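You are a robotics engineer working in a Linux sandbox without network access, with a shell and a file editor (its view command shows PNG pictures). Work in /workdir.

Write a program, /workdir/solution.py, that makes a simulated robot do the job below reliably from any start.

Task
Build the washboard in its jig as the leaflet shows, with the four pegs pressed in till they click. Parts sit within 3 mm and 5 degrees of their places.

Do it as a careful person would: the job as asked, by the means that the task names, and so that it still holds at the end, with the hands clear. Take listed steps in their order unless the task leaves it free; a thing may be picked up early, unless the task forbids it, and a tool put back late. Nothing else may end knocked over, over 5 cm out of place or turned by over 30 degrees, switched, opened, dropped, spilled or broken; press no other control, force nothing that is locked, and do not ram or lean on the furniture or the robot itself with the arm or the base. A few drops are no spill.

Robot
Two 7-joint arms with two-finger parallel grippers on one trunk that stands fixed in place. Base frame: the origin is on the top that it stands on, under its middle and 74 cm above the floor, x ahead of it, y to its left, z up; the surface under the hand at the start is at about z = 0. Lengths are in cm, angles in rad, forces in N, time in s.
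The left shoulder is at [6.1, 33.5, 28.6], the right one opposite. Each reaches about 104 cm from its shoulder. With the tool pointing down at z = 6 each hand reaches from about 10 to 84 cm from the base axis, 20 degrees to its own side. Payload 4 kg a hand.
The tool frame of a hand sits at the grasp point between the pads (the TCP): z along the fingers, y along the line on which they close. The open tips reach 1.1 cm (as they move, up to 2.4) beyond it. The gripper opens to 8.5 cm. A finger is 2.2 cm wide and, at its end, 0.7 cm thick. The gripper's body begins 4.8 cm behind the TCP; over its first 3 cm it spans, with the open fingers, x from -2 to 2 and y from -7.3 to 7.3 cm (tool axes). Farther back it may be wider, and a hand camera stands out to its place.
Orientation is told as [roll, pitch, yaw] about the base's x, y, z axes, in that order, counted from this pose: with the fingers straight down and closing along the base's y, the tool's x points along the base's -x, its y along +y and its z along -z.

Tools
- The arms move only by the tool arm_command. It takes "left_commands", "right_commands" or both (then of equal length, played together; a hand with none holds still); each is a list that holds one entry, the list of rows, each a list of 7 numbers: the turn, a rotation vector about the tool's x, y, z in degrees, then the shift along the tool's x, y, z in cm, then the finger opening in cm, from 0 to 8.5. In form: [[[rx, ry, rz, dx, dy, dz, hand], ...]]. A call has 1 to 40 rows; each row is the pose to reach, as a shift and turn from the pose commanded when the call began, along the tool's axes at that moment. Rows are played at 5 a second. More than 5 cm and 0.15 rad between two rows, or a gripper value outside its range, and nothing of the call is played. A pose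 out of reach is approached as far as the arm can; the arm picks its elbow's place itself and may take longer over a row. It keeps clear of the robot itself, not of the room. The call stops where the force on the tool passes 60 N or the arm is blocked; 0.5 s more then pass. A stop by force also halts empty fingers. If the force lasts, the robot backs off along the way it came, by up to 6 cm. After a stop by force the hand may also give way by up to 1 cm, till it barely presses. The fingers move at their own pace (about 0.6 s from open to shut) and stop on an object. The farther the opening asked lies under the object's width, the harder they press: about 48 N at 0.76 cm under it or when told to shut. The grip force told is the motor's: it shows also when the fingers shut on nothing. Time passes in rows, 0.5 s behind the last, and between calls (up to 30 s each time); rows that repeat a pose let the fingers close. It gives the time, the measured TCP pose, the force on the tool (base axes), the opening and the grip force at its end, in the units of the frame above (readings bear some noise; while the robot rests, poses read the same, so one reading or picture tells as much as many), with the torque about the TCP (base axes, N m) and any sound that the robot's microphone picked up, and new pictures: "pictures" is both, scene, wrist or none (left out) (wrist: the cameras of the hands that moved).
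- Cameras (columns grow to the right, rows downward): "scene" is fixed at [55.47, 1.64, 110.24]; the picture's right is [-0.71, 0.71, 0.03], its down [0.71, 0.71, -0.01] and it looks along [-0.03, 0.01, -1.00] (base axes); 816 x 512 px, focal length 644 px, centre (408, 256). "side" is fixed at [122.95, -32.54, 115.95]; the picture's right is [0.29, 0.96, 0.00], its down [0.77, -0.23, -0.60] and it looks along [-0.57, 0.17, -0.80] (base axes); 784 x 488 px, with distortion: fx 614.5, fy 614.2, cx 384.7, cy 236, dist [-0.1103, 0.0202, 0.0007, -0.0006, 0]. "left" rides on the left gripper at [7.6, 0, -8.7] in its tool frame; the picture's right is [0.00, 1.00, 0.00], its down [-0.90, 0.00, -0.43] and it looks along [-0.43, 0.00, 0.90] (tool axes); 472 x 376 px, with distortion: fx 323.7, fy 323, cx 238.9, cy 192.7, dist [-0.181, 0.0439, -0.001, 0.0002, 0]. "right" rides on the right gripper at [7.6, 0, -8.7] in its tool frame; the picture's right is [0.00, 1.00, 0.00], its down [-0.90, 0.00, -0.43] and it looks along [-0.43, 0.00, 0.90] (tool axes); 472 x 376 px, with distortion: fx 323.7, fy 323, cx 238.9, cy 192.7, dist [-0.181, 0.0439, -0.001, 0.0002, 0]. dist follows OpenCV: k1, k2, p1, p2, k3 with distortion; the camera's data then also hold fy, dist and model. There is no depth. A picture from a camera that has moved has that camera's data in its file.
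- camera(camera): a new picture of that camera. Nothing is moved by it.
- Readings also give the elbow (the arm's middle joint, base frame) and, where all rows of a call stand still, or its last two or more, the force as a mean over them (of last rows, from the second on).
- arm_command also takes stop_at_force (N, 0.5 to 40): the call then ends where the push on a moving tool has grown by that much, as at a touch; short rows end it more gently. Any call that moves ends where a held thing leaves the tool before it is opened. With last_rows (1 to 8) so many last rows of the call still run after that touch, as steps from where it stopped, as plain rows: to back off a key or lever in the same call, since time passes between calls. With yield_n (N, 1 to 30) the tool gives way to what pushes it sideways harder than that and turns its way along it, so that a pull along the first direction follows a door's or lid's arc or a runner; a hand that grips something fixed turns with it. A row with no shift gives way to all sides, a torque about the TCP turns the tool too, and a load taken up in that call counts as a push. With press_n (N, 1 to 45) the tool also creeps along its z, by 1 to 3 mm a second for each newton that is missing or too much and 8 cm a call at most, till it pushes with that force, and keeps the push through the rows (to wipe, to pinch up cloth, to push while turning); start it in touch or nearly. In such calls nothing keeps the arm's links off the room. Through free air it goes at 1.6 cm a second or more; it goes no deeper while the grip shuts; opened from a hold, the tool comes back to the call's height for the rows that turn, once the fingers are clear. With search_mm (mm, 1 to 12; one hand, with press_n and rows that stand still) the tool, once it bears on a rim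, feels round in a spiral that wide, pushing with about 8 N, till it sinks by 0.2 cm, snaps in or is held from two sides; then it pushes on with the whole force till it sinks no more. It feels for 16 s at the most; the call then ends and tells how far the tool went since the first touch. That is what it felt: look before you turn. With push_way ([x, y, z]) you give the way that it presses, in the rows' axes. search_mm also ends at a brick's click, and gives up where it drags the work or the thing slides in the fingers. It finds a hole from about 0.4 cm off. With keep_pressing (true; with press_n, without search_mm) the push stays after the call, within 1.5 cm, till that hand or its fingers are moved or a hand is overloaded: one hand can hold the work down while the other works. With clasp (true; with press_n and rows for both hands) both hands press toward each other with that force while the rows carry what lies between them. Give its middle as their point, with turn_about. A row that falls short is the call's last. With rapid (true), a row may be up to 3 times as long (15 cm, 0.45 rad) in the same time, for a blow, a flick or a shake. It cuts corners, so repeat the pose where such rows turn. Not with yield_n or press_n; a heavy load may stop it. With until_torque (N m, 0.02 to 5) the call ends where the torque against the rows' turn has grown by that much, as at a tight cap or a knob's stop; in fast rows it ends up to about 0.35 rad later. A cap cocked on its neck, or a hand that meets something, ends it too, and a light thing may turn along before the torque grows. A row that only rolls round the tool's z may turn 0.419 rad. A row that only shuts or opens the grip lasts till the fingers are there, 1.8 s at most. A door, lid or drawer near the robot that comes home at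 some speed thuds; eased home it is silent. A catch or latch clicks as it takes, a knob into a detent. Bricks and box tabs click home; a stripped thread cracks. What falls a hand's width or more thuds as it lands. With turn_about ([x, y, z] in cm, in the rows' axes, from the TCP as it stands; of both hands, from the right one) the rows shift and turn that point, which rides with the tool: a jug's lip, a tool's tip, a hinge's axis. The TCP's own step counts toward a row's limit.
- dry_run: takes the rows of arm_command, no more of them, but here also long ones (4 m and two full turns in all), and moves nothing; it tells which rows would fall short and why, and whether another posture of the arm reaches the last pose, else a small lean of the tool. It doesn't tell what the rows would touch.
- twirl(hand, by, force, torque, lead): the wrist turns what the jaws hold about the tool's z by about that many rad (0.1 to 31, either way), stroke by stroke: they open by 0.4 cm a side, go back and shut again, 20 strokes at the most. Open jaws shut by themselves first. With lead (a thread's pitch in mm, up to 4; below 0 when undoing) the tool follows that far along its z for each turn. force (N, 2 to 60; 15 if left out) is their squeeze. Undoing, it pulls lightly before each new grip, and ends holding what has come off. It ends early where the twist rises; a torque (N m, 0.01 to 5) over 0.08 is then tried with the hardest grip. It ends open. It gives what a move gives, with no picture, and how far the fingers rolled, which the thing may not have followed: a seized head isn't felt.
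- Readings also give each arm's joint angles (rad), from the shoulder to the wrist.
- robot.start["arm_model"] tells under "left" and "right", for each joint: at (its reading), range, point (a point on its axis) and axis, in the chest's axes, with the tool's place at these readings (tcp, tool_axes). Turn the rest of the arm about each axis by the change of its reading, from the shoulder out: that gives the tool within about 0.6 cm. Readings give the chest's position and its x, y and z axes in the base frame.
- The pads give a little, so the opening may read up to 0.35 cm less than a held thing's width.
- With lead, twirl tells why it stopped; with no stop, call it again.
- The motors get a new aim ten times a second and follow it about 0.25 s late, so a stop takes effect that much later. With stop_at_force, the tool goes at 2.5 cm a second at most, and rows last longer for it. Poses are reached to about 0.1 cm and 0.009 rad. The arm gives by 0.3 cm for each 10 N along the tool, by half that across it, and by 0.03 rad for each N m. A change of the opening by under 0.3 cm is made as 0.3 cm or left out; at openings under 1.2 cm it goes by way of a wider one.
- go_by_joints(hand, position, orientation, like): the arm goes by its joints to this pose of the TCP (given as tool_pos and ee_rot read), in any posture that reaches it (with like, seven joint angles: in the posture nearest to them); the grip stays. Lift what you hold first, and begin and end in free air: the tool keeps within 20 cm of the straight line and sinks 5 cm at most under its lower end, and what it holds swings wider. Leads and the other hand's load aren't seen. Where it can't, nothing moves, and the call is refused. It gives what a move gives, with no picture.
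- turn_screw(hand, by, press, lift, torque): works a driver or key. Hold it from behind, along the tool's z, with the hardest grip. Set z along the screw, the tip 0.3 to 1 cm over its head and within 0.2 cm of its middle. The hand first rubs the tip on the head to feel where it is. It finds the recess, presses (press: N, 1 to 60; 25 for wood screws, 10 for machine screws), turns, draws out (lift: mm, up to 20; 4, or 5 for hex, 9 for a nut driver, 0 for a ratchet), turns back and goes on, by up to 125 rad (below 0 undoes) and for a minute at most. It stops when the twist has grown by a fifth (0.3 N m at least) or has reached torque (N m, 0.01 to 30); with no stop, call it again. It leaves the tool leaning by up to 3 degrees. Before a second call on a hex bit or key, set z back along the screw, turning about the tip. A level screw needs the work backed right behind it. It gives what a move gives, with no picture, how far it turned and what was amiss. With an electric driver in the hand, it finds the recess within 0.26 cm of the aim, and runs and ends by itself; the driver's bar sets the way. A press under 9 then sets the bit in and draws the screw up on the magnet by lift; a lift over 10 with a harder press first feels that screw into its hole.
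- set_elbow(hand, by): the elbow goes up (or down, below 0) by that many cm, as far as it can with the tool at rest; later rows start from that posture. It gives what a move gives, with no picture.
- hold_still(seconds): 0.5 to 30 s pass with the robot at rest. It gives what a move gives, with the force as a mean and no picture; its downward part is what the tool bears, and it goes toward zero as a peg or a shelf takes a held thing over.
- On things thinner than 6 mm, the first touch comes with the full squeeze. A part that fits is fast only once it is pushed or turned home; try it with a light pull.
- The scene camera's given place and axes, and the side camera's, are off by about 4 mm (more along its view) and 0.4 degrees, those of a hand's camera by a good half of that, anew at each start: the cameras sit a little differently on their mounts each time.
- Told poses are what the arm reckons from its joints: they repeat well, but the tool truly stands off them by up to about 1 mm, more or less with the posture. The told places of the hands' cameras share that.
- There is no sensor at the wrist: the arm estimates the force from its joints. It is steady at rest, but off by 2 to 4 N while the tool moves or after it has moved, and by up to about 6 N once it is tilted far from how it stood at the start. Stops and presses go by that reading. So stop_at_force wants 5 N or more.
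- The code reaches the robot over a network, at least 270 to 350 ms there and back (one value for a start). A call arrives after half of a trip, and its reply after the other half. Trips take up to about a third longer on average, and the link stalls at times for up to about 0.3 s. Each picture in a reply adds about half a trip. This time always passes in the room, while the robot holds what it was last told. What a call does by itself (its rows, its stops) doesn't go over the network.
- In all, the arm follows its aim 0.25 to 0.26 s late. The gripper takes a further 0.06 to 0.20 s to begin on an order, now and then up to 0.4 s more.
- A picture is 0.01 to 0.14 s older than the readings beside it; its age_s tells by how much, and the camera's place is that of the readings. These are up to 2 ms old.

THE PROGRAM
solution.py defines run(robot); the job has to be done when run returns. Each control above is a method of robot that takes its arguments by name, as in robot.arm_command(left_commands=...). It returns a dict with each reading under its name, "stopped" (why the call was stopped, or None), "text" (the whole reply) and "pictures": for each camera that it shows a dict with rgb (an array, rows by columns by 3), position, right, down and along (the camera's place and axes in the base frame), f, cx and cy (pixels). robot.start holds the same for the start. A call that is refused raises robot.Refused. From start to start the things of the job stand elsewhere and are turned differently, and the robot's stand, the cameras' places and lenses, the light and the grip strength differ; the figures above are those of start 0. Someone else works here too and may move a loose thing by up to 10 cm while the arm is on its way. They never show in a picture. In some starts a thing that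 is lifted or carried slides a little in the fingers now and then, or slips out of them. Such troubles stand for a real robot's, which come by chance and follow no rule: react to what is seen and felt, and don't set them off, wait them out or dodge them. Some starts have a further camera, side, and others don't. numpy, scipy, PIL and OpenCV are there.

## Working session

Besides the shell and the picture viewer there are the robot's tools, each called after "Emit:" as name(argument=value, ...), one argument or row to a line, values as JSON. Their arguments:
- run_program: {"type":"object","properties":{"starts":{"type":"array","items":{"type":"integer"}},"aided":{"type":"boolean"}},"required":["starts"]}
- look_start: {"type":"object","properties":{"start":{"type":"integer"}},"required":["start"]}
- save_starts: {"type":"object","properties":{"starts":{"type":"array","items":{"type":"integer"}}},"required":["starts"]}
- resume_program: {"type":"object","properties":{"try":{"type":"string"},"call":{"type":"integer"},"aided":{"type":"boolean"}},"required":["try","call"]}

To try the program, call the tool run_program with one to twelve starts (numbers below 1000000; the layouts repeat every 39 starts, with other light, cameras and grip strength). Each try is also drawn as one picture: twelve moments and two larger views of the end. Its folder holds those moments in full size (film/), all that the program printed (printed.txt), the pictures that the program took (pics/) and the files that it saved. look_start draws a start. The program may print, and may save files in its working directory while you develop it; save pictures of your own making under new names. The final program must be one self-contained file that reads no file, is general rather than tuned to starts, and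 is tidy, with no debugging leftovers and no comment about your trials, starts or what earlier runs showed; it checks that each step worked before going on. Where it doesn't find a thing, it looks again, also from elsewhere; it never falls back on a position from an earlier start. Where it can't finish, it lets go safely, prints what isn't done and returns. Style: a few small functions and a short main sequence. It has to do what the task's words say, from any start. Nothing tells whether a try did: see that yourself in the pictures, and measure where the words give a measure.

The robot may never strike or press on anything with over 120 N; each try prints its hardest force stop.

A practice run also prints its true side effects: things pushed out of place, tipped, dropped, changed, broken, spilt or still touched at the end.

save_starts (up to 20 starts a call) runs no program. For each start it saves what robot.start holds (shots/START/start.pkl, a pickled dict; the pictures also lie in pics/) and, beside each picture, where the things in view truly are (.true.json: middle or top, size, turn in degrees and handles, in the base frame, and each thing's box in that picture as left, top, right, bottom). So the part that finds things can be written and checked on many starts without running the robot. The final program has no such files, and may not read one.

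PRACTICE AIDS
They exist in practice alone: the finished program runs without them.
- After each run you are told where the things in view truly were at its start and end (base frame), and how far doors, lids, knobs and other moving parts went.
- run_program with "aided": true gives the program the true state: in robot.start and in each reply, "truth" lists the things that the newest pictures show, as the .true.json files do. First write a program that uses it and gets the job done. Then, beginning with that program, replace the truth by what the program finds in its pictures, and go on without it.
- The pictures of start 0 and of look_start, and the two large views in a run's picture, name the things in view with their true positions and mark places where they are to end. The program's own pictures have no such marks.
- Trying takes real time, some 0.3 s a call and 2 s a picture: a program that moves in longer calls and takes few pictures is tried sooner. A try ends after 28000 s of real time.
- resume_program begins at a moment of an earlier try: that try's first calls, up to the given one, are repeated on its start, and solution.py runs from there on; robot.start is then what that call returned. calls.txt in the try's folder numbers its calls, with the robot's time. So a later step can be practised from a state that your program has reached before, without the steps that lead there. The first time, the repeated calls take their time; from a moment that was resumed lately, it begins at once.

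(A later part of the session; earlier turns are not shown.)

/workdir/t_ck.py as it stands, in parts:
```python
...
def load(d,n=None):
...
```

```bash
cd /workdir && cat src/70_work.py
```

```text
# ---------------------------------------------------------------- planning a move

SPARE = 1.2                                        # how much wider than a part the fingers are beside it
EITHER_WAY = [np.eye(4), turn(z=np.pi)]
FEET = {"leg": 1.0, "rail": RAIL_END, "peg": PEG_HALF, **dict.fromkeys(BOARDS, BOARD_HALF_HEIGHT)}   # below the origin

# How to move a part: the pose that it is taken to have, the tool's pose in its frame, the openings of the fingers
# on it and beside it, and its turn in the seat.
Plan = namedtuple("Plan", "part pose arm grasp openings way")


class Seat:
    """A place for a part.

    supports are the things that bear it, and where() gives its pose on them; it may be let go at
    any of the turns of that pose. It goes in by depth, and meets the supports at spots along its x.
    """

    def __init__(self, kind, supports, where, turns, depth, spots=(0,)):
        self.kind, self.supports, self.where, self.turns, self.depth = kind, supports, where, turns, depth
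        self.spots = spots
        self.feet = np.array([(x, 0, -FEET[kind]) for x in spots])


def grasp_set(width, ways, spare=SPARE):
    """From pairs of a pose of the finger tips and what speaks against it: tool poses, costs and the openings."""
    tips, costs = map(np.array, zip(*ways))
    return tips @ shift(z=-tip_reach(width)), costs + 0.6 * (SPARE - spare), (width, width + spare)


def from_above(z, tilts=(0, -0.25, 0.25), x=0.0, cost=0.0):
    return [(shift(x, z=z) @ way @ DOWN @ turn(y=tilt), cost + abs(tilt)) for way, tilt in product(EITHER_WAY, tilts)]


def aslant(about, slants, spins, depths, sides=(0,), cost=0.0):
    """The finger tips by depths beyond the origin of a frame, with the hand at slants in degrees to its z."""
    return [(about @ spin @ turn(y=slant) @ DOWN @ shift(side, z=depth) @ way,
             cost + 0.3 * min(slant, 0.5) + 0.7 * (max(depths) - depth) + 0.5 * abs(side))
            for slant, spin, depth, side, way in product(np.radians(slants), spins, depths, sides, EITHER_WAY)]


LYING = (45, 60, 75, 90, 105)
ASIDE = (0, -0.35, 0.35, -0.7, 0.7)
BY_ITS_FACES = grasp_set(0.6, from_above(BOARD_HALF_HEIGHT - 3.4))
BY_ITS_EDGES = [way for z in (0, -2, -4) for way in aslant(shift(z=z), (60, 75, 90, 105), [AROUND[6]], np.linspace(0.5, -0.5, 11), cost=1 - 0.05 * z)]
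BY_ITS_SIDES = [way for x, z in product((0, -2, 2, -4, 4), (-0.6, -0.3, 0, 0.3))
                for way in from_above(z, (0, -0.25, 0.25, -0.5, 0.5), x, 0.1 * abs(x) + z + 0.6)]
BY_ITS_BODY = [way for z in (2.5, 0.5, 4.5) for way in aslant(shift(z=z), LYING, AROUND[::6], (0.9, 0.5, 0.1), cost=1.5 + 0.1 * abs(z - 2.5))]
BY_ITS_HEAD = aslant(shift(z=0.45), (0, 30, *LYING, 120, 135), AROUND, (0.75, 0.5, 0.3), ASIDE)
BY_HEAD_AND_TIP = [way for spin, skew in product(AROUND, np.radians([0, -35, 35, -55, 55]))
                   for way in aslant(spin @ turn(np.pi / 2) @ turn(z=skew), [0], [np.eye(4)], (0.75, 0.5, 0.3), ASIDE, 1 + abs(skew))]
GRASPS = {
    "leg": [grasp_set(3.2, BY_ITS_SIDES, spare) for spare in (SPARE, 0.5)],
    "rail": [grasp_set(2.4, from_above(RAIL_END - 5.6)), *(grasp_set(2.4, BY_ITS_BODY, spare) for spare in (SPARE, 0.5))],
    "head board": [BY_ITS_FACES, *(grasp_set(5.9, BY_ITS_EDGES, spare) for spare in (SPARE, 0.5))],
    "ribbed panel": [BY_ITS_FACES],
    "peg": [grasp_set(width, ways, spare) for width, ways in ((1.9, BY_ITS_HEAD), (2.3, BY_HEAD_AND_TIP)) for spare in (SPARE, 0.35)],
}


def strain(bench, arm, part, poses, openings, rise):
    """For tool poses at a part: below 0 if the arm is easy there and that much higher, infinite if it cannot be there."""
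    room, free, higher = np.zeros(len(poses)), np.full(len(poses), 0.2), poses.copy()
    higher[:, 2, 3] += rise
    able = (poses[:, 2, 2] < 0.05) & (np.abs(poses[:, 2, 1]) < 0.45)
    if able.any():
        room[able] = np.minimum(arm.posture(poses[able])[3], arm.posture(higher[able])[3])
    able = room > 0
    for opening in openings:
        if able.any():
            free[able] = np.minimum(free[able], arm.clearance(poses[able], opening, bench.solids(arm, part)))
            able &= free > 0.02
    return np.where(able, arm.across(poses) - np.minimum(room, 0.5) - free, np.inf)


def awkwardness(bench, arm, part, seat, tools):
    """For the tool at each turn of a seat: a cost for a poor view of it, and for letting go above it."""
    cost = 0.9 * np.sqrt(np.array(seat.turns)[:, 2, 3]) + 0.6 * np.maximum(-tools[:, 2, 0], 0) * bool(seat.supports)
    if seat.kind == "rail" and seat.supports:
        foot, boxes = apply(seat.where(), [(x, 0, -4.5) for x in (-1.3, 1.3)]), bench.boxes(part)
        cost += [hidden(eye + 2 * UP, foot, boxes).mean() for eye in (tools @ arm.camera)[:, :3, 3]]
    return cost


def plan(bench, parts, seat, arms=None):
    """The best plan to bring one of the parts to the seat; None if there is no way."""
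    goals, rises = seat.where() @ np.array(seat.turns), seat.depth + 1 - np.array(seat.turns)[:, 2, 3]
    flips = [np.eye(4)] + [turn(*np.pi * axis) for axis in np.eye(3) if seat.kind in BOARDS and parts[0].fallen]
    best, least = None, np.inf
    for (grasps, costs, openings), part, flip, arm in product(GRASPS[seat.kind], parts, flips, arms or bench.arms):
        if costs.min() - 1.4 >= least:
            continue
        pose = part.pose @ flip
        taking = costs + strain(bench, arm, part, pose @ grasps, openings, 4)
        taking += sum(np.abs((pose @ grasps - tool) * [1, 1, 1, 0.2]).max((1, 2)) < 0.2 for tool in bench.tried)
        for k in np.argsort(taking)[:np.isfinite(taking).sum()]:
            if taking[k] - 0.7 >= least:
                break
            tools = goals @ grasps[k]
            total = taking[k] + strain(bench, arm, part, tools, openings, rises)
            if total.min() < least:
                total += awkwardness(bench, arm, part, seat, tools)
            j = total.argmin()
            ends = shift(z=4) @ pose @ grasps[k], shift(z=rises[j]) @ tools[j]
            load = placed(inv(grasps[k]), part.shape.boxes)
            if (total[j] < least and route(arm, *ends, bench.solids(arm, part), openings[1], load, [0.5])
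                    and route(arm, bench.lookout(arm, 0), ends[0], bench.solids(arm), openings[1], [], [0.5])):
                best, least = Plan(part, pose, arm, grasps[k], openings, seat.turns[j]), total[j]
    return best


# ---------------------------------------------------------------- taking a part


def not_there(bench, part):
    bench.refuted.append(Thing(part.kind, part.pose))
    return Stuck(f"the {part.kind} is not where it was", part)


def right_way_up(bench, rail):
    """The pose of a fallen rail that has its z toward the end with the hole."""
    def likely(pose):
        hole = Thing("hole", pose @ shift(z=RAIL_END))
        if abs(pose[2, 2]) > 0.8:
            return pose[2, 2]
        views = bench.look_closely(bench.arms, hole.pose[:3, 3], 17, rail, facing=pose[:3, 2])
        return fit(views, hole, (0.15, 0.15, 0.1, 0.01, 0.01, 0.01), bench.boxes(), reaches=(4, 2, 2))[1] or 0.45

    return max([rail.pose, rail.pose @ turn(y=np.pi)], key=likely)


def look_at_part(bench, part, seat):
    """Measure a loose part from near, if may be with the hand as it is to take it."""
    rough = None if part.fallen else plan(bench, [part], seat)
    if part.kind == "peg":
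        views = bench.look_closely(bench.arms, head_of(part.pose), 17, part)
        pose, support = peg_at(views, head_of(part.pose), bench.boxes(part)) if views else (None, 0)
    elif rough:
        pose, support = best_fit(bench.look_over(rough.arm, rough.pose @ rough.grasp, 9), part, bench.boxes(part))
    else:
        pose, support = best_fit(bench.look_closely(bench.arms, part.pose[:3, 3], 23, part), part, bench.boxes(part))
    if support < (0.47 if part.kind == "peg" else 0.35):
        raise not_there(bench, part)
    part.pose = pose
    if part.kind == "rail" and part.fallen:
        part.pose = right_way_up(bench, part)


def grip(bench, choice):
    """Close the fingers on the part."""
    part, arm, grasp = choice.part, choice.arm, choice.grasp
    part.pose, arm.width = choice.pose, choice.openings[0]
    bench.tried.append(part.pose @ grasp)
    arm.set_opening(choice.openings[1])
    bench.travel(arm, arm.raised(part.pose @ grasp, 3 if part.kind == "peg" else 7))
    if not bench.measure([arm.look()], part, (0.5, 0.5, 0.003, 0.001, 0.001, 0.03), frame(part.pose[:3, 3])):
        raise Stuck(f"the {part.kind} has moved", part)
    take = part.pose @ grasp
    if not arm.feel(take, 10, step=0.4):
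        if distance(arm.pose, take) > 0.6:
            raise Stuck(f"the fingers met something beside the {part.kind}")
        arm.play([shift(z=0.1) @ take])
    arm.set_opening(0)
    if abs(arm.gap - arm.width + 0.1) > 0.3:
        raise Stuck(f"the fingers missed the {part.kind}")
    square = untwist(inv(arm.pose) @ take) * [1, 0, 1, 0, 1, 0]     # the pads centre the part and set it square
    arm.load, arm.hold, part.source = part, twist(square) @ inv(grasp), part.pose


def pick(bench, choice):
    """Take the part and lift it clear of its holder."""
    part, arm = choice.part, choice.arm
    grip(bench, choice)
    bench.measure_load(arm, 1 if part.fallen else (2, 1, 0.05, 1, 0.05, 1))
    low, height = arm.aim, part.pose[2, 3]
    if not (arm.feel(shift(z=4) @ low, 30, step=0.5) and load_seen(bench, arm) and part.pose[2, 3] > height + 2.5):
        arm.feel(low, 8, step=0.3)
        release(arm)
        raise Stuck(f"the {part.kind} did not come up with the hand")


def load_seen(bench, arm):
    """Measure the load, if need be again from higher up; True if a picture bears it out."""
    for _ in range(2):
        if bench.measure_load(arm):
            return True
        arm.go(arm.raised(arm.aim, 2))
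    return bench.measure_load(arm)


def release(arm):
    arm.load = None
    arm.set_opening(arm.width + SPARE)
    arm.go(arm.raised(arm.aim, 6))


def set_down(bench, arm, pose):
    """Set the load down on something flat, at this pose."""
    bench.travel(arm, arm.raised(pose @ inv(arm.hold), 3.5))
    bench.measure_load(arm)
    if arm.feel(shift(z=1) @ pose @ inv(arm.hold), 8, step=0.4):
        arm.feel(shift(z=-0.1) @ pose @ inv(arm.hold), 6)
    arm.load.fallen = True
    release(arm)


RESTS = {"leg": (1, np.eye(4), [np.eye(4)]), "rail": (RAIL_END, np.eye(4), EITHER_WAY),   # height, lie, and turns as good
         "peg": (PEG_HEAD, turn(y=np.pi / 2), AROUND)}


def resting_places(bench, part):
    """Seats for the part on the free part of the leg tray, those with most room around them first."""
    for tray in bench.all("leg tray") if part.kind in RESTS else []:
        height, lie, spins = RESTS[part.kind]
        places = np.array([shift(x, y, TRAY_TOP + height) @ yaw for x, y, yaw in product((0, -6, 6, -12, 12), (0, -3, 3), AROUND[::2])])
        points = np.array([apply(place @ lie, box_points(part.shape.boxes)) for place in places])
        room = gaps(apply(tray.pose, points), 0, bench.boxes(part, tray), 5) * (np.abs(points) < (19, 7, 99)).all((1, 2))
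        turns = [shift(z=drop) @ lie @ spin for drop, spin in product((0, 0.35, 0.7), spins)]
        for place in tray.pose @ places[np.argsort(-room, kind="stable")[:min(24, np.sum(room > 1))]]:
            yield Seat(part.kind, [], place.copy, turns, 1)


def lay_out(bench, part, seat):
    """Set the part down so that a hand can take it to the seat; True if there was a way to."""
    lying = part.pose
    for rest in resting_places(bench, part):
        choice = plan(bench, [part], rest)
        part.pose = rest.where() @ rest.turns[0]
        onward = choice and plan(bench, [part], seat)
        part.pose = lying
        if onward:
            pick(bench, choice)
            set_down(bench, choice.arm, rest.where() @ choice.way)
            return True
    return False


def hand_over(bench, part, seat):
    """Have one hand take a lying board and hold it out upright to the other; gives the other's plan, if there is a way."""
    lying = part.pose
    for (z, x), (giver, taker) in product(product((20, 25, 30), (58, 50)), (bench.arms, bench.arms[::-1])):
        place = level(x, 0, z, np.pi * (giver.shoulder[1] < 0))
        giving = plan(bench, [part], Seat(part.kind, [], place.copy, [turn(z=yaw) for yaw in (0, -0.4, 0.4)], 1), [giver])
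        part.pose = place @ giving.way if giving else lying
        taking = giving and plan(bench, [part], seat, [taker])
        part.pose = lying
        if taking:
            pick(bench, giving)
            bench.travel(giver, place @ giving.way @ inv(giver.hold))
            bench.measure_load(giver)
            grip(bench, taking._replace(pose=part.pose @ inv(place @ giving.way) @ taking.pose))
            giver.load, part.source = None, giving.pose
            giver.set_opening(giver.width + SPARE)
            giver.go(giver.aim @ shift(z=-8))
            return taking
    return None


def ways_out(bench, part):
    """Level shifts that give a lying part more room for a hand, the best first."""
    middle, points, boxes = part.pose[:3, 3], box_points(part.boxes()), bench.boxes(part)
    points[:, 2] = points[:, 2].min() + 0.6
    shifts = np.array([length * way[:3, 0] for length, way in product((2, 4, 6, 9, 12), AROUND)])
    rooms = np.array([gaps(points + share * shifts[:, None], 0, boxes, 3) for share in np.linspace(0, 1, 7)])
    overhead = gaps((middle + 10 * UP + np.r_[shifts, [0 * UP]])[:, None], 0, boxes, 10)
    inward = norm(middle - bench.all("jig")[0].pose[:3, 3]) - norm(middle + shifts - bench.all("jig")[0].pose[:3, 3], axis=1)
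    gains = rooms[-1] - rooms[0] + 0.4 * (overhead[:-1] - overhead[-1]) + 0.03 * inward - 0.1 * norm(shifts, axis=1)
    gains[rooms.min(0) < rooms[0] - 0.2] = 0
    return shifts[np.argsort(-gains)[:np.sum(gains > 0)]]


def drag(bench, part):
    """Slide a lying part clear of what hems it in, with the shut fingers pressed on it; True if there was a way to."""
    if part.kind == "peg" or np.ptp(box_points(part.boxes())[:, 2]) > 7:
        return False
    thickness = {"leg": 1.0, "rail": 1.2}.get(part.kind, 0.3)
    poses = frame(part.pose[:3, 3] + (thickness + tip_reach(0)) * UP) @ np.array(AROUND) @ DOWN
    for by, arm in product(ways_out(bench, part)[:12], sorted(bench.arms, key=lambda arm: norm(arm.shoulder - part.pose[:3, 3]))):
        strains = np.max([strain(bench, arm, part, frame(share * by) @ poses, [0], 4) for share in (0, 0.5, 1)], axis=0)
        if np.isfinite(strains.min()):
            arm.opening, start = 0, poses[strains.argmin()]
            bench.travel(arm, arm.raised(start, 3))
            if arm.feel(shift(z=-1) @ start, 6):
                raise not_there(bench, part)
            arm.play([arm.aim] * 5 + line(arm.aim, frame(by) @ arm.aim, 0.65), press_n=8)
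            part.pose, part.fallen = frame(by) @ part.pose, True
            arm.go(arm.raised(arm.aim, 6))
            return True
    return False


def fetch(bench, seat):
    """Pick up a part for the seat, one that has fallen first; gives the plan for it."""
    parts = sorted(bench.all(seat.kind, False), key=lambda part: not part.fallen)
    if len(parts) > 1 and not parts[0].fallen:
        handiest = plan(bench, parts, seat)
        parts.sort(key=lambda part: not (handiest and part is handiest.part))
    for part in parts:
        for tries in range(4):
            look_at_part(bench, part, seat)
            choice = plan(bench, [part], seat)
            if choice:
                pick(bench, choice)
                return choice
            choice = part.kind == "head board" and part.fallen and hand_over(bench, part, seat)
            if choice:
                return choice
            if tries == 3 or not (lay_out(bench, part, seat) or drag(bench, part)):
                break
    raise Stuck(f"there is no {seat.kind} that a hand can take to its place")


# ---------------------------------------------------------------- seating a part


def measure_supports(bench, arm, seat, tool):
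    """Measure what bears the seat, with the hand as it is to come there, else from where it can be seen."""
    spots = sorted(apply(seat.where(), seat.feet), key=lambda spot: norm(spot - arm.aim[:3, 3]))
    upright, height = tool[2, 2] < -0.8, seat.depth + (5 if seat.kind == "rail" else 3)
    if upright:
        shifts = [(spot - apply(tool, (4, 0, 0))) * [1, 1, 0] for spot in spots] if len(seat.supports) > 1 else [0 * UP]
        views = [view for by in shifts for view in bench.look_over(arm, frame(by) @ tool, height)]
        if all([bench.measure(views, support) for support in seat.supports]):
            return
    views = [view for spot in spots for view in bench.look_closely([arm], spot + seat.depth * UP, 17, *seat.supports)]
    if not all([bench.measure(views, support) for support in seat.supports]):
        raise Stuck(f"what is to bear the {seat.kind} is not where it was")


def height_in(seat, arm):
    """How far the load is above its place, at the foot where it is highest."""
    return (apply(arm.pose @ arm.hold, seat.feet) - apply(seat.where(), seat.feet))[:, 2].max()


def lower(bench, arm, seat, height, force, step):
    """Feel straight down till the load is at this height above its place; True if it got there."""
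    beyond_it = 0.45 if seat.kind == "peg" else 0.1      # a peg has to be pushed, and the arm gives
    arm.feel(shift(z=height - beyond_it - height_in(seat, arm)) @ arm.aim, force, step)
    bench.measure_load(arm)
    return height_in(seat, arm) < height + 0.3


def ease_home(bench, arm, seat):
    """Push a load that sticks in its seat while it is moved a little to and fro; True if it went home."""
    nudges = [shift(x, y) for x, y in ((0, 0), (0, 0.2), (0, -0.2), (0.2, 0), (-0.2, 0), (0, 0))]
    rows = [seat.where() @ nudge @ inv(seat.where()) @ arm.aim for nudge in nudges for _ in range(4)]
    arm.play(rows, press_n=18, push_way=(-arm.aim[2, :3]).tolist())
    bench.measure_load(arm)
    return height_in(seat, arm) < 0.2


def pecks(seat, ring):
    """Small changes of a seat's pose to try in turn: none, then those on a ring."""
    pitch = ring * 0.1
    shifts = [shift(pitch * np.cos(angle), pitch * np.sin(angle)) for angle in np.linspace(0, 2 * np.pi, 4 * ring + 3)[1:]]
    turns = [turn(z=side * 2 * pitch / np.ptp(seat.spots)) for side in (-1, 1) if len(seat.spots) > 1]
    return [np.eye(4), *turns, *shifts] if ring else [np.eye(4)] * 2


def insert(bench, arm, seat, way):
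    """Lower the load into its seat; if it catches, lift it and try again, later on a little to one side."""
    def tool(height, peck=np.eye(4)):
        return shift(z=height - end) @ seat.where() @ peck @ way @ inv(arm.hold)

    def goes_in():
        if not lower(bench, arm, seat, entry, 14 if seat.kind == "peg" else 8, 0.1):
            return False
        return not entry or lower(bench, arm, seat, end, 18, 0.3) or (not end and ease_home(bench, arm, seat))

    entry, end = max(0, seat.depth - (2.5 if seat.kind in BOARDS else 0.5)), way[2, 3]
    for ring in (0, 1, 2):
        if seat.supports:
            measure_supports(bench, arm, seat, tool(0))
        bench.measure_load(arm)
        bench.travel(arm, arm.raised(tool(seat.depth), 2.5))
        if not load_seen(bench, arm):
            raise Stuck(f"the {seat.kind} has turned in the hand")
        for peck in pecks(seat, ring):
            arm.settle(tool(seat.depth + 0.25, peck), apply(arm.hold, seat.feet))
            if goes_in():
                return
            arm.go(shift(z=seat.depth + 0.8 - height_in(seat, arm)) @ arm.aim, step=1)
    raise Stuck(f"the {seat.kind} does not go into its place")


def sits(bench, arms, part, seat, views=()):
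    """Look whether the part sits in the seat, and if so count it as built."""
    before, spread = part.pose, (0.05 if part.kind in BOARDS else 0.3, 0.3, 0.3, 0.01, 0.015, 0.05)
    part.pose = seat.where()
    top = part.pose[:3, 3] + FEET[part.kind] * UP
    seen = bench.measure(views, part, spread) or bench.measure(bench.look_closely(arms, top, 20, part), part, spread)
    off = inv(seat.where()) @ part.pose
    part.built = seen and norm(apply(off, seat.feet) - seat.feet, axis=1).max() < 0.33 and abs(heading(off)) < 0.09
    part.pose = seat.where() @ level(*off[:2, 3], 0, heading(off)) if part.built else part.pose if seen else before
    return part.built


def bring(bench, seat):
    """Bring a loose part into the seat; gives the arm that holds it there."""
    bench.hints = [Thing(seat.kind, shift(z=share * seat.depth) @ seat.where()) for share in (0, 0.5, 1)]
    choice = fetch(bench, seat)
    insert(bench, choice.arm, seat, choice.way)
    return choice.arm


def built_in(bench, seat):
    return next((part for part in bench.all(seat.kind, True) if distance(part.pose, seat.where()) < 2), None)


def put_in(bench, seat):
    """Fill the seat, unless a part has slipped into it, and see that the part sits; gives the part."""
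    for part in bench.all(seat.kind, False):
        if distance(part.pose, seat.where()) < 1 and sits(bench, bench.arms, part, seat):
            return part
    arm = bring(bench, seat)
    part = arm.load
    release(arm)
    part.pose, part.fallen = seat.where(), True
    if not sits(bench, [arm], part, seat, bench.look_over(arm, arm.aim, 3)):
        raise Stuck(f"the {part.kind} does not sit in its place", part)
    return part
```

```bash
cd /workdir && cat lg.sh && grep -n "slipped\|blocked\|stopped on" runs/029_start18/log.txt | cut -c1-260 | head -40; cat runs/029_start18/printed.txt | tail -40
```

```text
#!/bin/bash
# lg.sh RUN_startS 'sedrange' [width]: log without set_elbow lines and plain free moves (MOVES=1 keeps them)
sed -n "$2" /workdir/runs/$1/log.txt | grep -v set_elbow | if [ -n "$MOVES" ]; then cat; else grep -vE "^  t[0-9]+ [lr] .*q7=[-0-9.]* *$"; fi | sed 's/err\[[^]]*\]//; s/q3=.*q7=[-0-9.]*//; s/stopped in row \([0-9]*\) ([a-z]* hand): the force on the tool changed.*/TOUCH \1/; s/views \[[^]]*\]//; s/ T\[[^]]*\]//; s/.stop_at_force.: /sf/; s/, .push_way.*}//; s/  */ /g' | cut -c1-${3:-170}
253:the rail slipped out of the hand
474:the leg slipped out of the hand
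637:the peg slipped out of the hand
696:  t1216 r n11 [48.25 -41.79 7.61 | lean 33.4 8.3 yaw -68.8] err[0.71 1.60 0.87|1.6 -20.1 -5.8] F[-1.3, 1.4, 0.6] T[-0.22, -0.17, 0.04] gap 3.08/0 q3=0.2 q7=2.8  the right forearm leant on something, up to 34 N | stopped in row 9 (right hand): the arm was b
697:the right arm was stopped on its way: stopped in row 9 (right hand): the arm was blocked; the commanded pose is now the measured one
698:  t1218 r n10 [48.33 -41.68 18.99 | lean 33.2 8.1 yaw -68.8] err[-7.23 -0.82 10.78|-0.1 -0.3 -0.1] F[-1.5, 3.1, 0.8] T[-0.51, -0.39, -0.02] gap 3.08/0 q3=0.2 q7=2.7  the right forearm leant on something, up to 38 N | stopped in row 6 (right hand): the arm 
699:  t1219 r n17 [48.20 -41.55 22.91 | lean 33.3 8.1 yaw -69.0] err[-5.73 6.80 14.72|2.7 8.5 -50.0] F[-2.2, 2.5, 1.0] T[-0.34, -0.5, -0.03] gap 3.08/0 q3=0.2 q7=2.6  the right forearm leant on something, up to 34 N | stopped in row 4 (right hand): the arm was
700:the right arm was stopped on its way: stopped in row 4 (right hand): the arm was blocked; the commanded pose is now the measured one
764:  t1335 r n11 [47.92 -42.10 7.63 | lean 35.4 -1.3 yaw -79.1] err[0.51 0.73 0.44|1.9 -10.6 -5.6] F[-1.4, 2.0, 0.1] T[-0.23, -0.28, -0.08] gap 3.12/0 q3=0.2 q7=2.8  the right forearm leant on something, up to 47 N | stopped in row 11 (right hand): the arm wa
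765:the right arm was stopped on its way: stopped in row 11 (right hand): the arm was blocked (forearm on something outside); the commanded pose is now the measured one
766:  t1336 r n10 [47.91 -42.00 17.35 | lean 35.4 -1.3 yaw -79.1] err[-8.19 -1.91 12.00|0.0 -0.0 0.0] F[-1.3, 3.0, 0.4] T[-0.44, -0.22, 0.06] gap 3.12/0 q3=0.2 q7=2.7  the right forearm leant on something, up to 32 N | stopped in row 6 (right hand): the arm wa
767:  t1338 r n19 [47.81 -41.84 24.79 | lean 35.3 -1.4 yaw -79.1] err[-4.66 6.52 13.12|2.7 10.3 -55.3] F[-0.4, 1.6, -0.4] T[-0.11, -0.09, 0.02] gap 3.12/0 q3=0.2 q7=2.6  the right forearm leant on something, up to 25 N | stopped in row 5 (right hand): the arm 
768:the right arm was stopped on its way: stopped in row 5 (right hand): the arm was blocked; the commanded pose is now the measured one
771:  t1340 r n16 [47.59 -41.61 30.81 | lean 35.6 -1.0 yaw -79.3] err[-2.80 4.61 7.73|3.1 10.5 -55.0] F[-1.1, 3.3, 1.0] T[-0.48, -0.28, 0.03] gap 3.12/0 q3=0.2 q7=2.5  the right forearm leant on something, up to 16 N | stopped in row 5 (right hand): the arm wa
772:the right arm was stopped on its way: stopped in row 5 (right hand): the arm was blocked; the commanded pose is now the measured one
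774:  t1342 r n13 [47.17 -41.33 32.35 | lean 36.3 -0.5 yaw -79.7] err[-2.41 3.95 6.35|3.6 10.8 -54.7] F[-1.5, 1.7, -0.7] T[-0.18, -0.19, -0.03] gap 3.12/0 q3=0.2 q7=2.4  the right forearm leant on something, up to 46 N | hardest press of base, trunk or arm so 
775:the right arm was stopped on its way: stopped in row 2 (right hand): the arm was blocked (forearm on something outside); the commanded pose is now the measured one
778:  t1344 r n13 [47.12 -41.21 37.14 | lean 36.3 -0.4 yaw -79.6] err[-0.78 2.80 1.96|3.2 10.5 -55.2] F[-1.3, 1.5, -1.0] T[-0.02, -0.34, 0.03] gap 3.12/0 q3=0.2 q7=2.4  the right forearm leant on something, up to 37 N | hardest press of base, trunk or arm so f
779:the right arm was stopped on its way: stopped in row 4 (right hand): the arm was blocked; the commanded pose is now the measured one
781:  t1346 r n11 [46.90 -40.97 37.45 | lean 36.8 0.1 yaw -79.7] err[-0.71 2.48 1.75|3.7 10.8 -54.9] F[-0.2, 1.9, -1.2] T[-0.31, -0.14, 0.05] gap 3.12/0 q3=0.2 q7=2.4  the right forearm leant on something, up to 52 N | hardest press of base, trunk or arm so fa
782:the right arm was stopped on its way: stopped in row 2 (right hand): the arm was blocked (forearm on something outside); the commanded pose is now the measured one
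785:  t1347 r n11 [46.49 -40.58 37.79 | lean 37.7 0.9 yaw -80.2] err[-0.64 2.07 1.52|4.4 11.2 -54.5] F[-1.1, 1.4, -1.0] T[-0.01, -0.18, -0.02] gap 3.12/0 q3=0.2 q7=2.3  the right forearm leant on something, up to 62 N | hardest press of base, trunk or arm so f
786:the right arm was stopped on its way: stopped in row 3 (right hand): the arm was blocked; the commanded pose is now the measured one
788:  t1349 r n10 [46.29 -40.39 38.02 | lean 38.1 1.3 yaw -80.3] err[-0.54 2.14 1.24|4.3 11.0 -54.7] F[-0.5, 2.3, -1.5] T[-0.19, -0.13, 0.18] gap 3.12/0 q3=0.2 q7=2.3  the right forearm leant on something, up to 32 N | hardest press of base, trunk or arm so fa
789:the right arm was stopped on its way: stopped in row 2 (right hand): the arm was blocked (forearm on something outside); the commanded pose is now the measured one
the rail slipped out of the hand
dev: dropping the leg at [49.83 -2.03 21.95]
the leg slipped out of the hand
the peg slipped out of the hand
the right arm was stopped on its way: stopped in row 9 (right hand): the arm was blocked; the commanded pose is now the measured one
the right arm was stopped on its way: stopped in row 4 (right hand): the arm was blocked; the commanded pose is now the measured one
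the right arm was stopped on its way: stopped in row 11 (right hand): the arm was blocked (forearm on something outside); the commanded pose is now the measured one
the right arm was stopped on its way: stopped in row 5 (right hand): the arm was blocked; the commanded pose is now the measured one
the right arm was stopped on its way: stopped in row 5 (right hand): the arm was blocked; the commanded pose is now the measured one
the right arm was stopped on its way: stopped in row 2 (right hand): the arm was blocked (forearm on something outside); the commanded pose is now the measured one
the right arm was stopped on its way: stopped in row 4 (right hand): the arm was blocked; the commanded pose is now the measured one
the right arm was stopped on its way: stopped in row 2 (right hand): the arm was blocked (forearm on something outside); the commanded pose is now the measured one
the right arm was stopped on its way: stopped in row 3 (right hand): the arm was blocked; the commanded pose is now the measured one
the right arm was stopped on its way: stopped in row 2 (right hand): the arm was blocked (forearm on something outside); the commanded pose is now the measured one
not in place: 4 x peg
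```

```bash
cd /workdir && cat dev/log.py; ls dev; cat ckpt.py
```

```text
# ======== DEV HOOKS
import pickle as _pk, os as _os
_print=print;_LOG=open('log.txt','w')
def print(*a,**k):
    _print(*a,file=_LOG,flush=True)
    if not str(a[0]).startswith((' ','==','##')): _print(*a)
np.set_printoptions(precision=2,suppress=True,linewidth=200)
_N=[0]; _B=[None]
def _s(T):
    u=untwist(T); return '[%.2f %.2f %.2f | %.1f %.1f %.1f]'%(*u[:3],*np.degrees(u[3:]))
def _t(T):
    l,y=lean_and_yaw(T); return '[%.2f %.2f %.2f | lean %.1f %.1f yaw %.1f]'%(*T[:3,3],*np.degrees(l[:2]),np.degrees(y))
_play=Arm.play
def _logplay(self,poses,**o):
    try: ok=_play(self,poses,**o)
    except Stuck as e: ok=e
    r=self.reply;h=self.hand
    ex=[l for l in r['text'].split('\n') if not l.startswith(('left_','right_','time','chest','left joints allow','right joints allow','stops so'))]
    e=untwist(inv(poses[-1])@self.pose)
    print('  t%.0f %s n%d %s err[%.2f %.2f %.2f|%.1f %.1f %.1f] F%s T%s gap %.2f/%.0f q3=%.1f q7=%.1f'%(r['time'],h[0],len(poses),_t(self.pose),*e[:3],*np.degrees(e[3:]),r[h+'_contact_force'],r[h+'_ft_torque'],self.gap,r[h+'_grasp_force'],r[h+'_joint angles'][2],r[h+'_joint angles'][6]),o or '',' | '.join(ex)[:400])
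    if isinstance(ok,Stuck): raise ok
    return ok
Arm.play=_logplay
_look=Arm.look
def _loglook(self,*a,**k):
    v=_look(self,*a,**k);_N[0]+=1;v.n=_N[0];v.saved=1
    _pk.dump(dict(pic=v.pic,mount=inv(v.told)@v.pose,tool=v.tool,fingers=v.fingers,hand=self.hand),open('view%03d.pkl'%v.n,'wb'))
    return v
Arm.look=_loglook
_vinit=View.__init__
def _loginit(self,picture,*a,**k):
    _vinit(self,picture,*a,**k);self.pic=picture
View.__init__=_loginit
_F=[0]
_FITS=[];_QUIET=[0];_INH=[0]
_ml=Bench.measure_load
def _logml(self,*a,**k):
    _INH[0]=1
    try: return _ml(self,*a,**k)
    finally: _INH[0]=0
Bench.measure_load=_logml

class _Counted:
    def __init__(s,robot,n=0): s._r=robot;s.n=n;s.start=robot.start;s.Refused=robot.Refused
    def __getattr__(s,k):
        f=getattr(s._r,k)
        def g(*a,**kw):
            s.n+=1;r=f(*a,**kw)
            if k in('set_elbow','go_by_joints'): h=kw['hand'];print('  t%.0f'%r['time'],k,h,'q3=%.2f'%r[h+'_joint angles'][2],r[h+'_tool_pos'],r[h+'_elbow'],r['stopped'],' | '.join(l for l in r['text'].split('\n') if not l.startswith(('left_','right_','time','chest')))[:200])
            return r
        return g
def checkpoint(bench):
    r=bench.robot
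    def strip(o): return {k:v for k,v in vars(o).items() if k not in('robot','arms','shape')}
    things=[(t.kind,strip(t)) for t in bench.things]
    st=dict(things=things,arms=[{**strip(a),'reply':{k:v for k,v in a.reply.items() if k not in('pictures','truth')},'load':bench.things.index(a.load) if a.load else None} for a in bench.arms],n=r.n,bench=dict(tried=bench.tried,leads=bench.leads,refuted=[(t.kind,t.pose) for t in bench.refuted],hints=[(t.kind,t.pose) for t in bench.hints]))
    _pk.dump(st,open('ck%03d.pkl'%r.n,'wb'));print('== checkpoint',r.n,[t.kind for t in bench.things if t.built][-1:])
def restore(robot,st):
    b=Bench.__new__(Bench);b.robot=_Counted(robot,st['n']);b.things=[];b.arms=[];b.leads={};b.refuted=[];b.hints=[];b.tried=[];vars(b).update(st.get('bench',{}))
    for k in('refuted','hints'): setattr(b,k,[Thing(*x) for x in getattr(b,k)])
    for k,d in st['things']:
        t=Thing(k,d['pose']);vars(t).update(d);b.things.append(t)
    for d in st['arms']:
        a=Arm.__new__(Arm);a.width=0;vars(a).update(d);a.robot=b.robot;a.load=None if d['load'] is None else b.things[d['load']];b.arms.append(a)
    return b

_Bi=Bench.__init__
def _binit(self,robot): _Bi(self,_Counted(robot))
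Bench.__init__=_binit
def _ck(name):
    f=globals()[name]
    def g(bench,*a,**k):
        checkpoint(bench);print('####',name,*[x.kind for x in a if hasattr(x,'kind')][:1]);return f(bench,*a,**k)
    globals()[name]=g
for _n in ('put_in','start_peg','press','survey'): _ck(_n)
def _quiet(name):
    f=globals()[name]
    def g(*a,**k):
        _QUIET[0]+=1
        try: return f(*a,**k)
        finally: _QUIET[0]-=1
    globals()[name]=g
_fit=fit
def fit(views,thing,*a,**k):
    r=_fit(views,thing,*a,**k)
    if not _QUIET[0]: _note(views,thing,*r,a[1],None,a[0],'PLAIN')
    return r
_quiet('confirm');_quiet('refit');_quiet('best_fit');_quiet('peg_at')
def _note(views,thing,pose,sup,boxes,pivot,spread,tag=''):
    if _QUIET[0]: return
    pv=thing.pose if pivot is None else pivot;_F[0]+=1
    print('    fit#%d %s%s %s views %s sup %.2f -> %s delta %s'%(_F[0],thing.kind,' INHAND' if _INH[0] else '',tag,[getattr(v,'n',0) for v in views],sup,_s(pose),_s(inv(pv)@pose@inv(thing.pose)@pv)))
    _FITS.append(dict(views=[getattr(v,'n',0) for v in views],kind=thing.kind,prior=thing.pose,pose=pose,sup=sup,spread=spread,boxes=list(boxes),pivot=pivot,fallen=thing.fallen))
    with open('fits.pkl','ab') as f: _pk.dump(_FITS[-1],f)
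_refit=refit;_best=best_fit;_peg_at=peg_at;_confirm=confirm
def refit(views,thing,spread,boxes,pivot=None,starts=()):
    r=_refit(views,thing,spread,boxes,pivot,starts);_note(views,thing,*r,boxes,pivot,spread);return r
def best_fit(views,thing,boxes):
    r=_best(views,thing,boxes);_note(views,thing,*r,boxes,None,None,'BEST');return r
def peg_at(views,head,boxes):
    r=_peg_at(views,head,boxes);_note(views,Thing('peg',frame(head)),*r,boxes,None,None,'AT %s axis %s'%(head,r[0][:3,2]));return r
def confirm(views,guesses,known,count):
    r=_confirm(views,guesses,known,count)
    for t in r: print('  FOUND',t.kind,'fallen'*t.fallen,_s(t.pose),'axis',t.pose[:3,2],'score/odds',[(round(float(s),2),round(float(o),2)) for o,g,s in guesses if g is t])
    if len(r)<count and guesses: print('  NOTFOUND',guesses[0][1].kind,count-len(r),'views',[getattr(v,'n',0) for v in views])
    return r
_survey=survey
def survey(bench):
    _survey(bench)
    for a in bench.arms: print('  mount',untwist(a.mount)*[1,1,1,1e3,1e3,1e3])
_settle=Arm.settle
def _logsettle(self,pose,tips):
    _settle(self,pose,tips);print('    settled miss',(apply(self.pose,tips)-apply(pose,tips))[[0,-1]].ravel(),'feet',apply(self.pose,tips)[[0,-1]].ravel())
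Arm.settle=_logsettle
def _hs(seat,arm): return (apply(arm.pose@arm.hold,seat.feet)-apply(seat.where(),seat.feet))[:,2]
_lower=lower;_ease=ease_home
def lower(bench,arm,seat,height,*a):
    r=_lower(bench,arm,seat,height,*a);print('    LOWER',seat.kind,'to %.2f'%height,r,'heights',_hs(seat,arm));return r
def ease_home(bench,arm,seat):
    r=_ease(bench,arm,seat);print('    EASE',seat.kind,r,'heights',_hs(seat,arm));return r
_pick=pick
def pick(bench,c):
    print('    PICK',c.part.kind,c.arm.hand,'slant %.0f w%.1f'%(np.degrees(np.arccos(np.clip(-c.grasp[2,2],-1,1))),c.openings[1]),_s(c.pose),_t(c.pose@c.grasp));return _pick(bench,c)
_set_down=set_down
def set_down(bench,arm,pose):
    print('    SETDOWN',arm.load.kind,_s(pose));return _set_down(bench,arm,pose)
_drag=drag
def drag(bench,part):
    p=part.pose;checkpoint(bench);r=_drag(bench,part);print('    DRAG',part.kind,r,_s(p),'by',(part.pose-p)[:3,3]);return r
_rwu=right_way_up
def right_way_up(bench,rail):
    r=_rwu(bench,rail);print('    WAYUP axis',r[:3,2]);return r
import traceback as _tb
_run=run
def run(robot):
    try: _run(robot)
    except Exception as e:
        print('  '+_tb.format_exc());print('CRASH',repr(e)[:150])
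_drops.py
_resume.py
aided.py
collect.py
exp_drop.py
exp_leg.py
log.py
probe1.py
probe2.py
probe3.py
probe4.py
routedbg.py
"""dev: a Bench from a checkpoint of a logged run"""
from showfit import *
import re
def bench_at(d,n):
    st=pickle.load(open(f'{d}/ck{n:03d}.pkl','rb'));s=int(d.split('start')[1]);b=Bench(Fake(s))
    vars(b).update(st.get('bench',{}))
    for k in('refuted','hints'): setattr(b,k,[Thing(*x) for x in getattr(b,k)])
    for k,x in st['things']:
        t=Thing(k,x['pose']);vars(t).update(x);b.things.append(t)
    for a,x in zip(b.arms,st['arms']):
        vars(a).update(x);a.load=None if x['load'] is None else b.things[x['load']]
    return b
def surveys(d):
    """(checkpoint, first view number) of each survey"""
    L=open(d+'/log.txt').read().split('\n');out=[]
    for i,l in enumerate(L):
        if l.startswith('#### survey'):
            ck=int(L[i-1].split()[2]);V=[]
            for m in L[i+1:]:
                if m.startswith('####'): break
                x=re.search(r'views \[([\d, ]+)\]',m)
                if x and (v:=eval(x[1])) not in V: V.append(v)
            out.append((ck,V))
    return out
```

```bash
cd /workdir && MOVES=1 ./lg.sh 029_start18 '628,702p' 230; sed -n 684,700p runs/029_start18/log.txt | grep set_elbow | cut -c1-200
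```

```text
 t1098 r n6 [39.70 -29.49 7.68 | lean -0.1 0.0 yaw 82.1] F[1.1, 1.3, 2.6] gap 3.12/0 
 fit#132 peg sup 0.96 -> [39.85 -29.25 2.18 | 0.0 0.0 -37.8] delta [0.11 0.16 0.00 | 0.0 -0.0 0.0]
 t1102 r n8 [39.85 -29.23 4.61 | lean -0.1 0.1 yaw 82.1] F[1.1, 0.5, 1.2] gap 3.12/0 {sf10} 
 t1104 r n3 [39.85 -29.23 4.64 | lean -0.1 0.0 yaw 82.1] F[1.0, 0.6, 1.6] gap 1.89/44 
 fit#133 peg INHAND sup 1.00 -> [39.76 -29.21 2.16 | 0.0 0.1 -37.8] delta [-0.00 0.00 -0.05 | 0.0 0.0 -0.0]
 t1107 r n8 [39.87 -29.23 8.74 | lean -0.1 0.0 yaw 82.2] F[-0.3, 2.1, 1.4] gap 1.89/44 {sf30} 
 fit#134 peg INHAND sup 0.97 -> [39.77 -29.21 6.23 | -0.1 0.1 -37.8] delta [-0.02 -0.00 0.01 | -0.0 0.2 0.0]
 t1110 r n15 [42.07 -27.12 24.58 | lean -0.2 0.2 yaw 117.9] F[0.9, 2.1, 1.1] gap 0.00/32 heard: thud | stopped in row 13 (right hand): the held thing left the tool; the commanded pose is now the measured one
the peg slipped out of the hand
 t1112 r n3 [42.08 -27.11 24.59 | lean -0.2 0.1 yaw 117.9] F[1.1, 2.0, 1.1] gap 1.20/0 heard: thud, thud, thud, thud
 t1114 r n3 [42.02 -27.16 32.08 | lean -0.3 -0.0 yaw 117.9] F[-0.1, 1.1, 1.5] gap 1.20/0 
 t1116 r n10 [42.01 -36.02 39.99 | lean -0.1 -0.1 yaw 90.0] F[-1.5, 1.1, 2.2] gap 1.20/0 
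== checkpoint 604 ['leg']
#### survey
 t1119 l n4 [42.01 35.99 40.06 | lean 0.0 0.2 yaw -90.1] F[-0.4, -0.7, 2.0] gap 8.52/0 
 t1122 l n10 [55.53 31.54 40.01 | lean 0.1 -14.2 yaw -140.8] F[-0.3, -0.4, 2.4] gap 8.52/0 
 t1125 l n10 [65.99 27.97 35.99 | lean 0.2 -25.6 yaw -179.9] F[0.4, -0.9, 1.6] gap 8.52/0 
 t1129 l n11 [61.98 10.05 35.99 | lean 0.2 -17.4 yaw 179.9] F[1.6, -0.9, 0.9] gap 8.52/0 
 t1132 l n10 [52.99 8.90 38.00 | lean -0.2 -7.4 yaw 123.5] F[1.6, 0.5, 1.7] gap 8.52/0 
 t1136 l n9 [45.98 8.00 38.03 | lean -0.2 0.3 yaw 80.1] F[1.7, 0.9, 2.1] gap 8.52/0 
 t1141 l n9 [36.79 14.95 40.02 | lean -0.1 -0.1 yaw 137.3] F[0.2, -1.1, 1.0] gap 8.52/0 
 t1143 l n8 [29.98 20.00 40.05 | lean -0.3 0.1 yaw -180.0] F[1.4, -0.2, 1.6] gap 8.52/0 
 t1146 l n9 [37.47 29.95 40.02 | lean -0.2 0.1 yaw -124.7] F[0.2, -1.7, 1.9] gap 8.52/0 
 t1148 l n7 [42.07 36.01 40.06 | lean 0.3 0.2 yaw -90.1] F[-0.2, -0.6, 3.2] gap 8.52/0 
 t1151 r n4 [42.01 -36.01 39.99 | lean -0.1 -0.1 yaw 90.0] F[-1.6, 1.1, 2.3] gap 8.48/0 
 t1154 r n10 [55.58 -31.45 39.97 | lean 0.1 -14.2 yaw 140.9] F[1.2, -0.5, 1.4] gap 8.48/0 
 t1158 r n10 [66.02 -28.02 36.00 | lean 0.2 -25.7 yaw -179.9] F[0.9, 0.7, 1.8] gap 8.48/0 
 t1161 r n11 [62.01 -9.96 35.97 | lean -0.0 -17.1 yaw 179.9] F[1.5, 0.9, 0.4] gap 8.48/0 
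 t1165 r n10 [53.04 -8.84 38.00 | lean 0.1 -7.5 yaw -124.0] F[0.2, 1.1, 1.1] gap 8.48/0 
 t1167 r n9 [46.02 -8.00 37.98 | lean -0.1 0.0 yaw -80.2] F[0.8, 1.4, 1.2] gap 8.48/0 
 t1170 r n9 [36.80 -14.84 39.98 | lean 0.2 -0.2 yaw -137.5] F[-0.3, 1.3, 1.9] gap 8.48/0 
 t1173 r n8 [29.97 -19.95 39.99 | lean 0.3 -0.1 yaw 179.8] F[0.4, -0.4, 1.3] gap 8.48/0 
 fit#135 jig sup 0.88 -> [45.86 -3.01 0.01 | -0.0 -0.0 90.0] delta [-0.07 -0.01 0.00 | -0.0 -0.0 0.1]
 fit#136 leg sup 0.85 -> [45.79 -3.00 2.01 | -0.0 -0.0 90.0] delta [-0.02 0.06 -0.00 | 0.0 0.0 -0.1]
 fit#137 jig sup 0.86 -> [45.86 -3.02 0.01 | -0.0 -0.0 90.0] delta [-0.00 -0.00 0.00 | -0.0 -0.0 0.0]
 fit#138 leaflet sup 0.72 -> [20.90 2.17 -0.00 | 0.0 0.0 86.8] delta [0.00 -0.00 -0.00 | 0.0 0.0 0.1]
 fit#139 rail sup 0.53 -> [45.80 -18.09 9.51 | -0.0 -0.0 91.9] delta [0.02 0.04 0.00 | -0.0 0.0 1.6]
 fit#140 rail sup 0.72 -> [45.86 -10.86 9.51 | -0.0 -0.0 87.2] delta [0.06 0.00 0.00 | 0.0 0.0 -0.2]
 fit#141 rail sup 0.60 -> [45.85 -5.92 9.51 | -0.0 -0.0 90.0] delta [0.04 -0.04 0.00 | -0.0 0.0 -0.0]
 fit#142 rail tray sup 0.50 -> [49.44 -33.02 -0.01 | -0.0 0.0 90.5] delta [-0.04 0.03 -0.00 | 0.0 0.0 0.4]
 fit#143 panel tray sup 0.65 -> [47.93 28.67 -0.01 | -0.0 0.0 -1.0] delta [-0.01 -0.01 -0.00 | -0.0 0.0 0.1]
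 fit#144 leg tray sup 0.56 -> [60.33 -4.21 -0.01 | -0.0 -0.0 -82.7] delta [0.01 -0.01 -0.00 | -0.0 0.0 0.0]
 fit#145 rail sup 0.73 -> [45.77 7.56 9.51 | -0.0 -0.0 89.6] delta [-0.00 0.02 0.00 | -0.0 -0.0 -0.2]
 fit#146 leg sup 0.87 -> [45.80 -2.88 17.01 | -0.0 -0.0 90.1] delta [0.06 0.03 0.00 | -0.0 0.0 -0.1]
 t1177 r n9 [30.81 -19.62 40.01 | lean 0.2 0.2 yaw -123.4] F[-0.6, 1.0, 0.9] gap 8.48/0 
 t1180 r n8 [31.59 -19.13 39.99 | lean 0.1 0.1 yaw -66.9] F[1.1, -0.5, 2.0] gap 8.48/0 
 t1182 r n5 [31.69 -19.21 32.89 | lean 0.0 0.2 yaw -60.0] F[0.3, 1.0, 0.5] gap 8.48/0 
 t1184 r n6 [36.01 -16.62 32.88 | lean -0.1 -0.1 yaw -59.9] F[0.0, 0.2, 1.4] gap 8.48/0 
 t1186 r n5 [40.38 -14.16 32.83 | lean -0.0 -0.2 yaw -60.0] F[0.7, 0.6, 0.2] gap 8.48/0 
 FOUND peg fallen [46.09 -42.17 0.20 | 0.0 0.0 0.0] axis [0. 0. 1.] score/odds [(2.88, 2.88)]
 FOUND peg fallen [60.09 -40.84 0.20 | 0.0 0.0 0.0] axis [0. 0. 1.] score/odds [(2.59, 2.59)]
 FOUND peg fallen [53.15 -32.96 1.10 | 0.0 0.0 0.0] axis [0. 0. 1.] score/odds [(2.39, 2.39)]
 FOUND peg fallen [49.15 -21.29 0.20 | 0.0 0.0 0.0] axis [0. 0. 1.] score/odds [(1.83, 1.83)]
 mount [-0.03 0.25 -0.16 -0.49 2.62 3.66]
 mount [-0.05 0.13 -0.3 4.23 -0.17 -1.42]
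== checkpoint 643 ['leg']
#### start_peg peg
 t1195 r n26 [41.86 -44.93 7.51 | lean 0.1 0.1 yaw -60.0] F[0.0, -0.3, 2.0] gap 8.48/0 
 t1198 r n6 [46.28 -42.40 7.43 | lean 0.0 0.0 yaw -59.9] F[-0.2, 1.5, 1.4] gap 8.48/0 
 t1200 r n5 [50.58 -39.89 7.53 | lean 0.1 0.1 yaw -59.9] F[-0.2, -0.1, 0.9] gap 8.48/0 
 fit#147 peg AT [ 46.09 -42.17 0.8 ] axis [-0. 0. -1.] sup 0.81 -> [46.29 -42.23 1.10 | -178.7 -21.7 0.0] delta [0.21 -0.06 0.30 | -178.7 -21.7 0.0]
 PICK peg right slant 120 w3.1 [46.29 -42.23 1.10 | -178.7 -21.7 0.0] [46.63 -43.61 2.28 | lean 58.2 14.4 yaw -76.1]
 t1213 r n3 [50.57 -39.90 7.54 | lean 0.0 0.0 yaw -59.9] F[-0.2, 0.1, 0.8] gap 3.08/0 
 t1216 r n11 [48.25 -41.79 7.61 | lean 33.4 8.3 yaw -68.8] F[-1.3, 1.4, 0.6] gap 3.08/0 the right forearm leant on something, up to 34 N | stopped in row 9 (right hand): the arm was blocked; the commanded pose is now the measured 
the right arm was stopped on its way: stopped in row 9 (right hand): the arm was blocked; the commanded pose is now the measured one
 t1218 r n10 [48.33 -41.68 18.99 | lean 33.2 8.1 yaw -68.8] F[-1.5, 3.1, 0.8] gap 3.08/0 the right forearm leant on something, up to 38 N | stopped in row 6 (right hand): the arm was blocked; the commanded pose is now the measured
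 t1219 r n17 [48.20 -41.55 22.91 | lean 33.3 8.1 yaw -69.0] F[-2.2, 2.5, 1.0] gap 3.08/0 the right forearm leant on something, up to 34 N | stopped in row 4 (right hand): the arm was blocked; the commanded pose is now the measured
the right arm was stopped on its way: stopped in row 4 (right hand): the arm was blocked; the commanded pose is now the measured one
== checkpoint 654 ['leg']
#### survey
```

```bash
cd /workdir && python3 - <<'E'
import pickle,cv2,numpy as np
ims=[]
for s in (18,11,17,0,13,22):
    st=pickle.load(open(f'shots/{s}/start.pkl','rb'))
    p=st['pictures']
    im=p['scene']['rgb'][:,:,::-1].copy()
    cv2.putText(im,str(s),(10,30),0,1,(0,0,255),2)
    ims.append(cv2.resize(im,(612,384)))
cv2.imwrite('v/a.png',np.vstack([np.hstack(ims[:3]),np.hstack(ims[3:])]))
E
```

```text
(no output)
```

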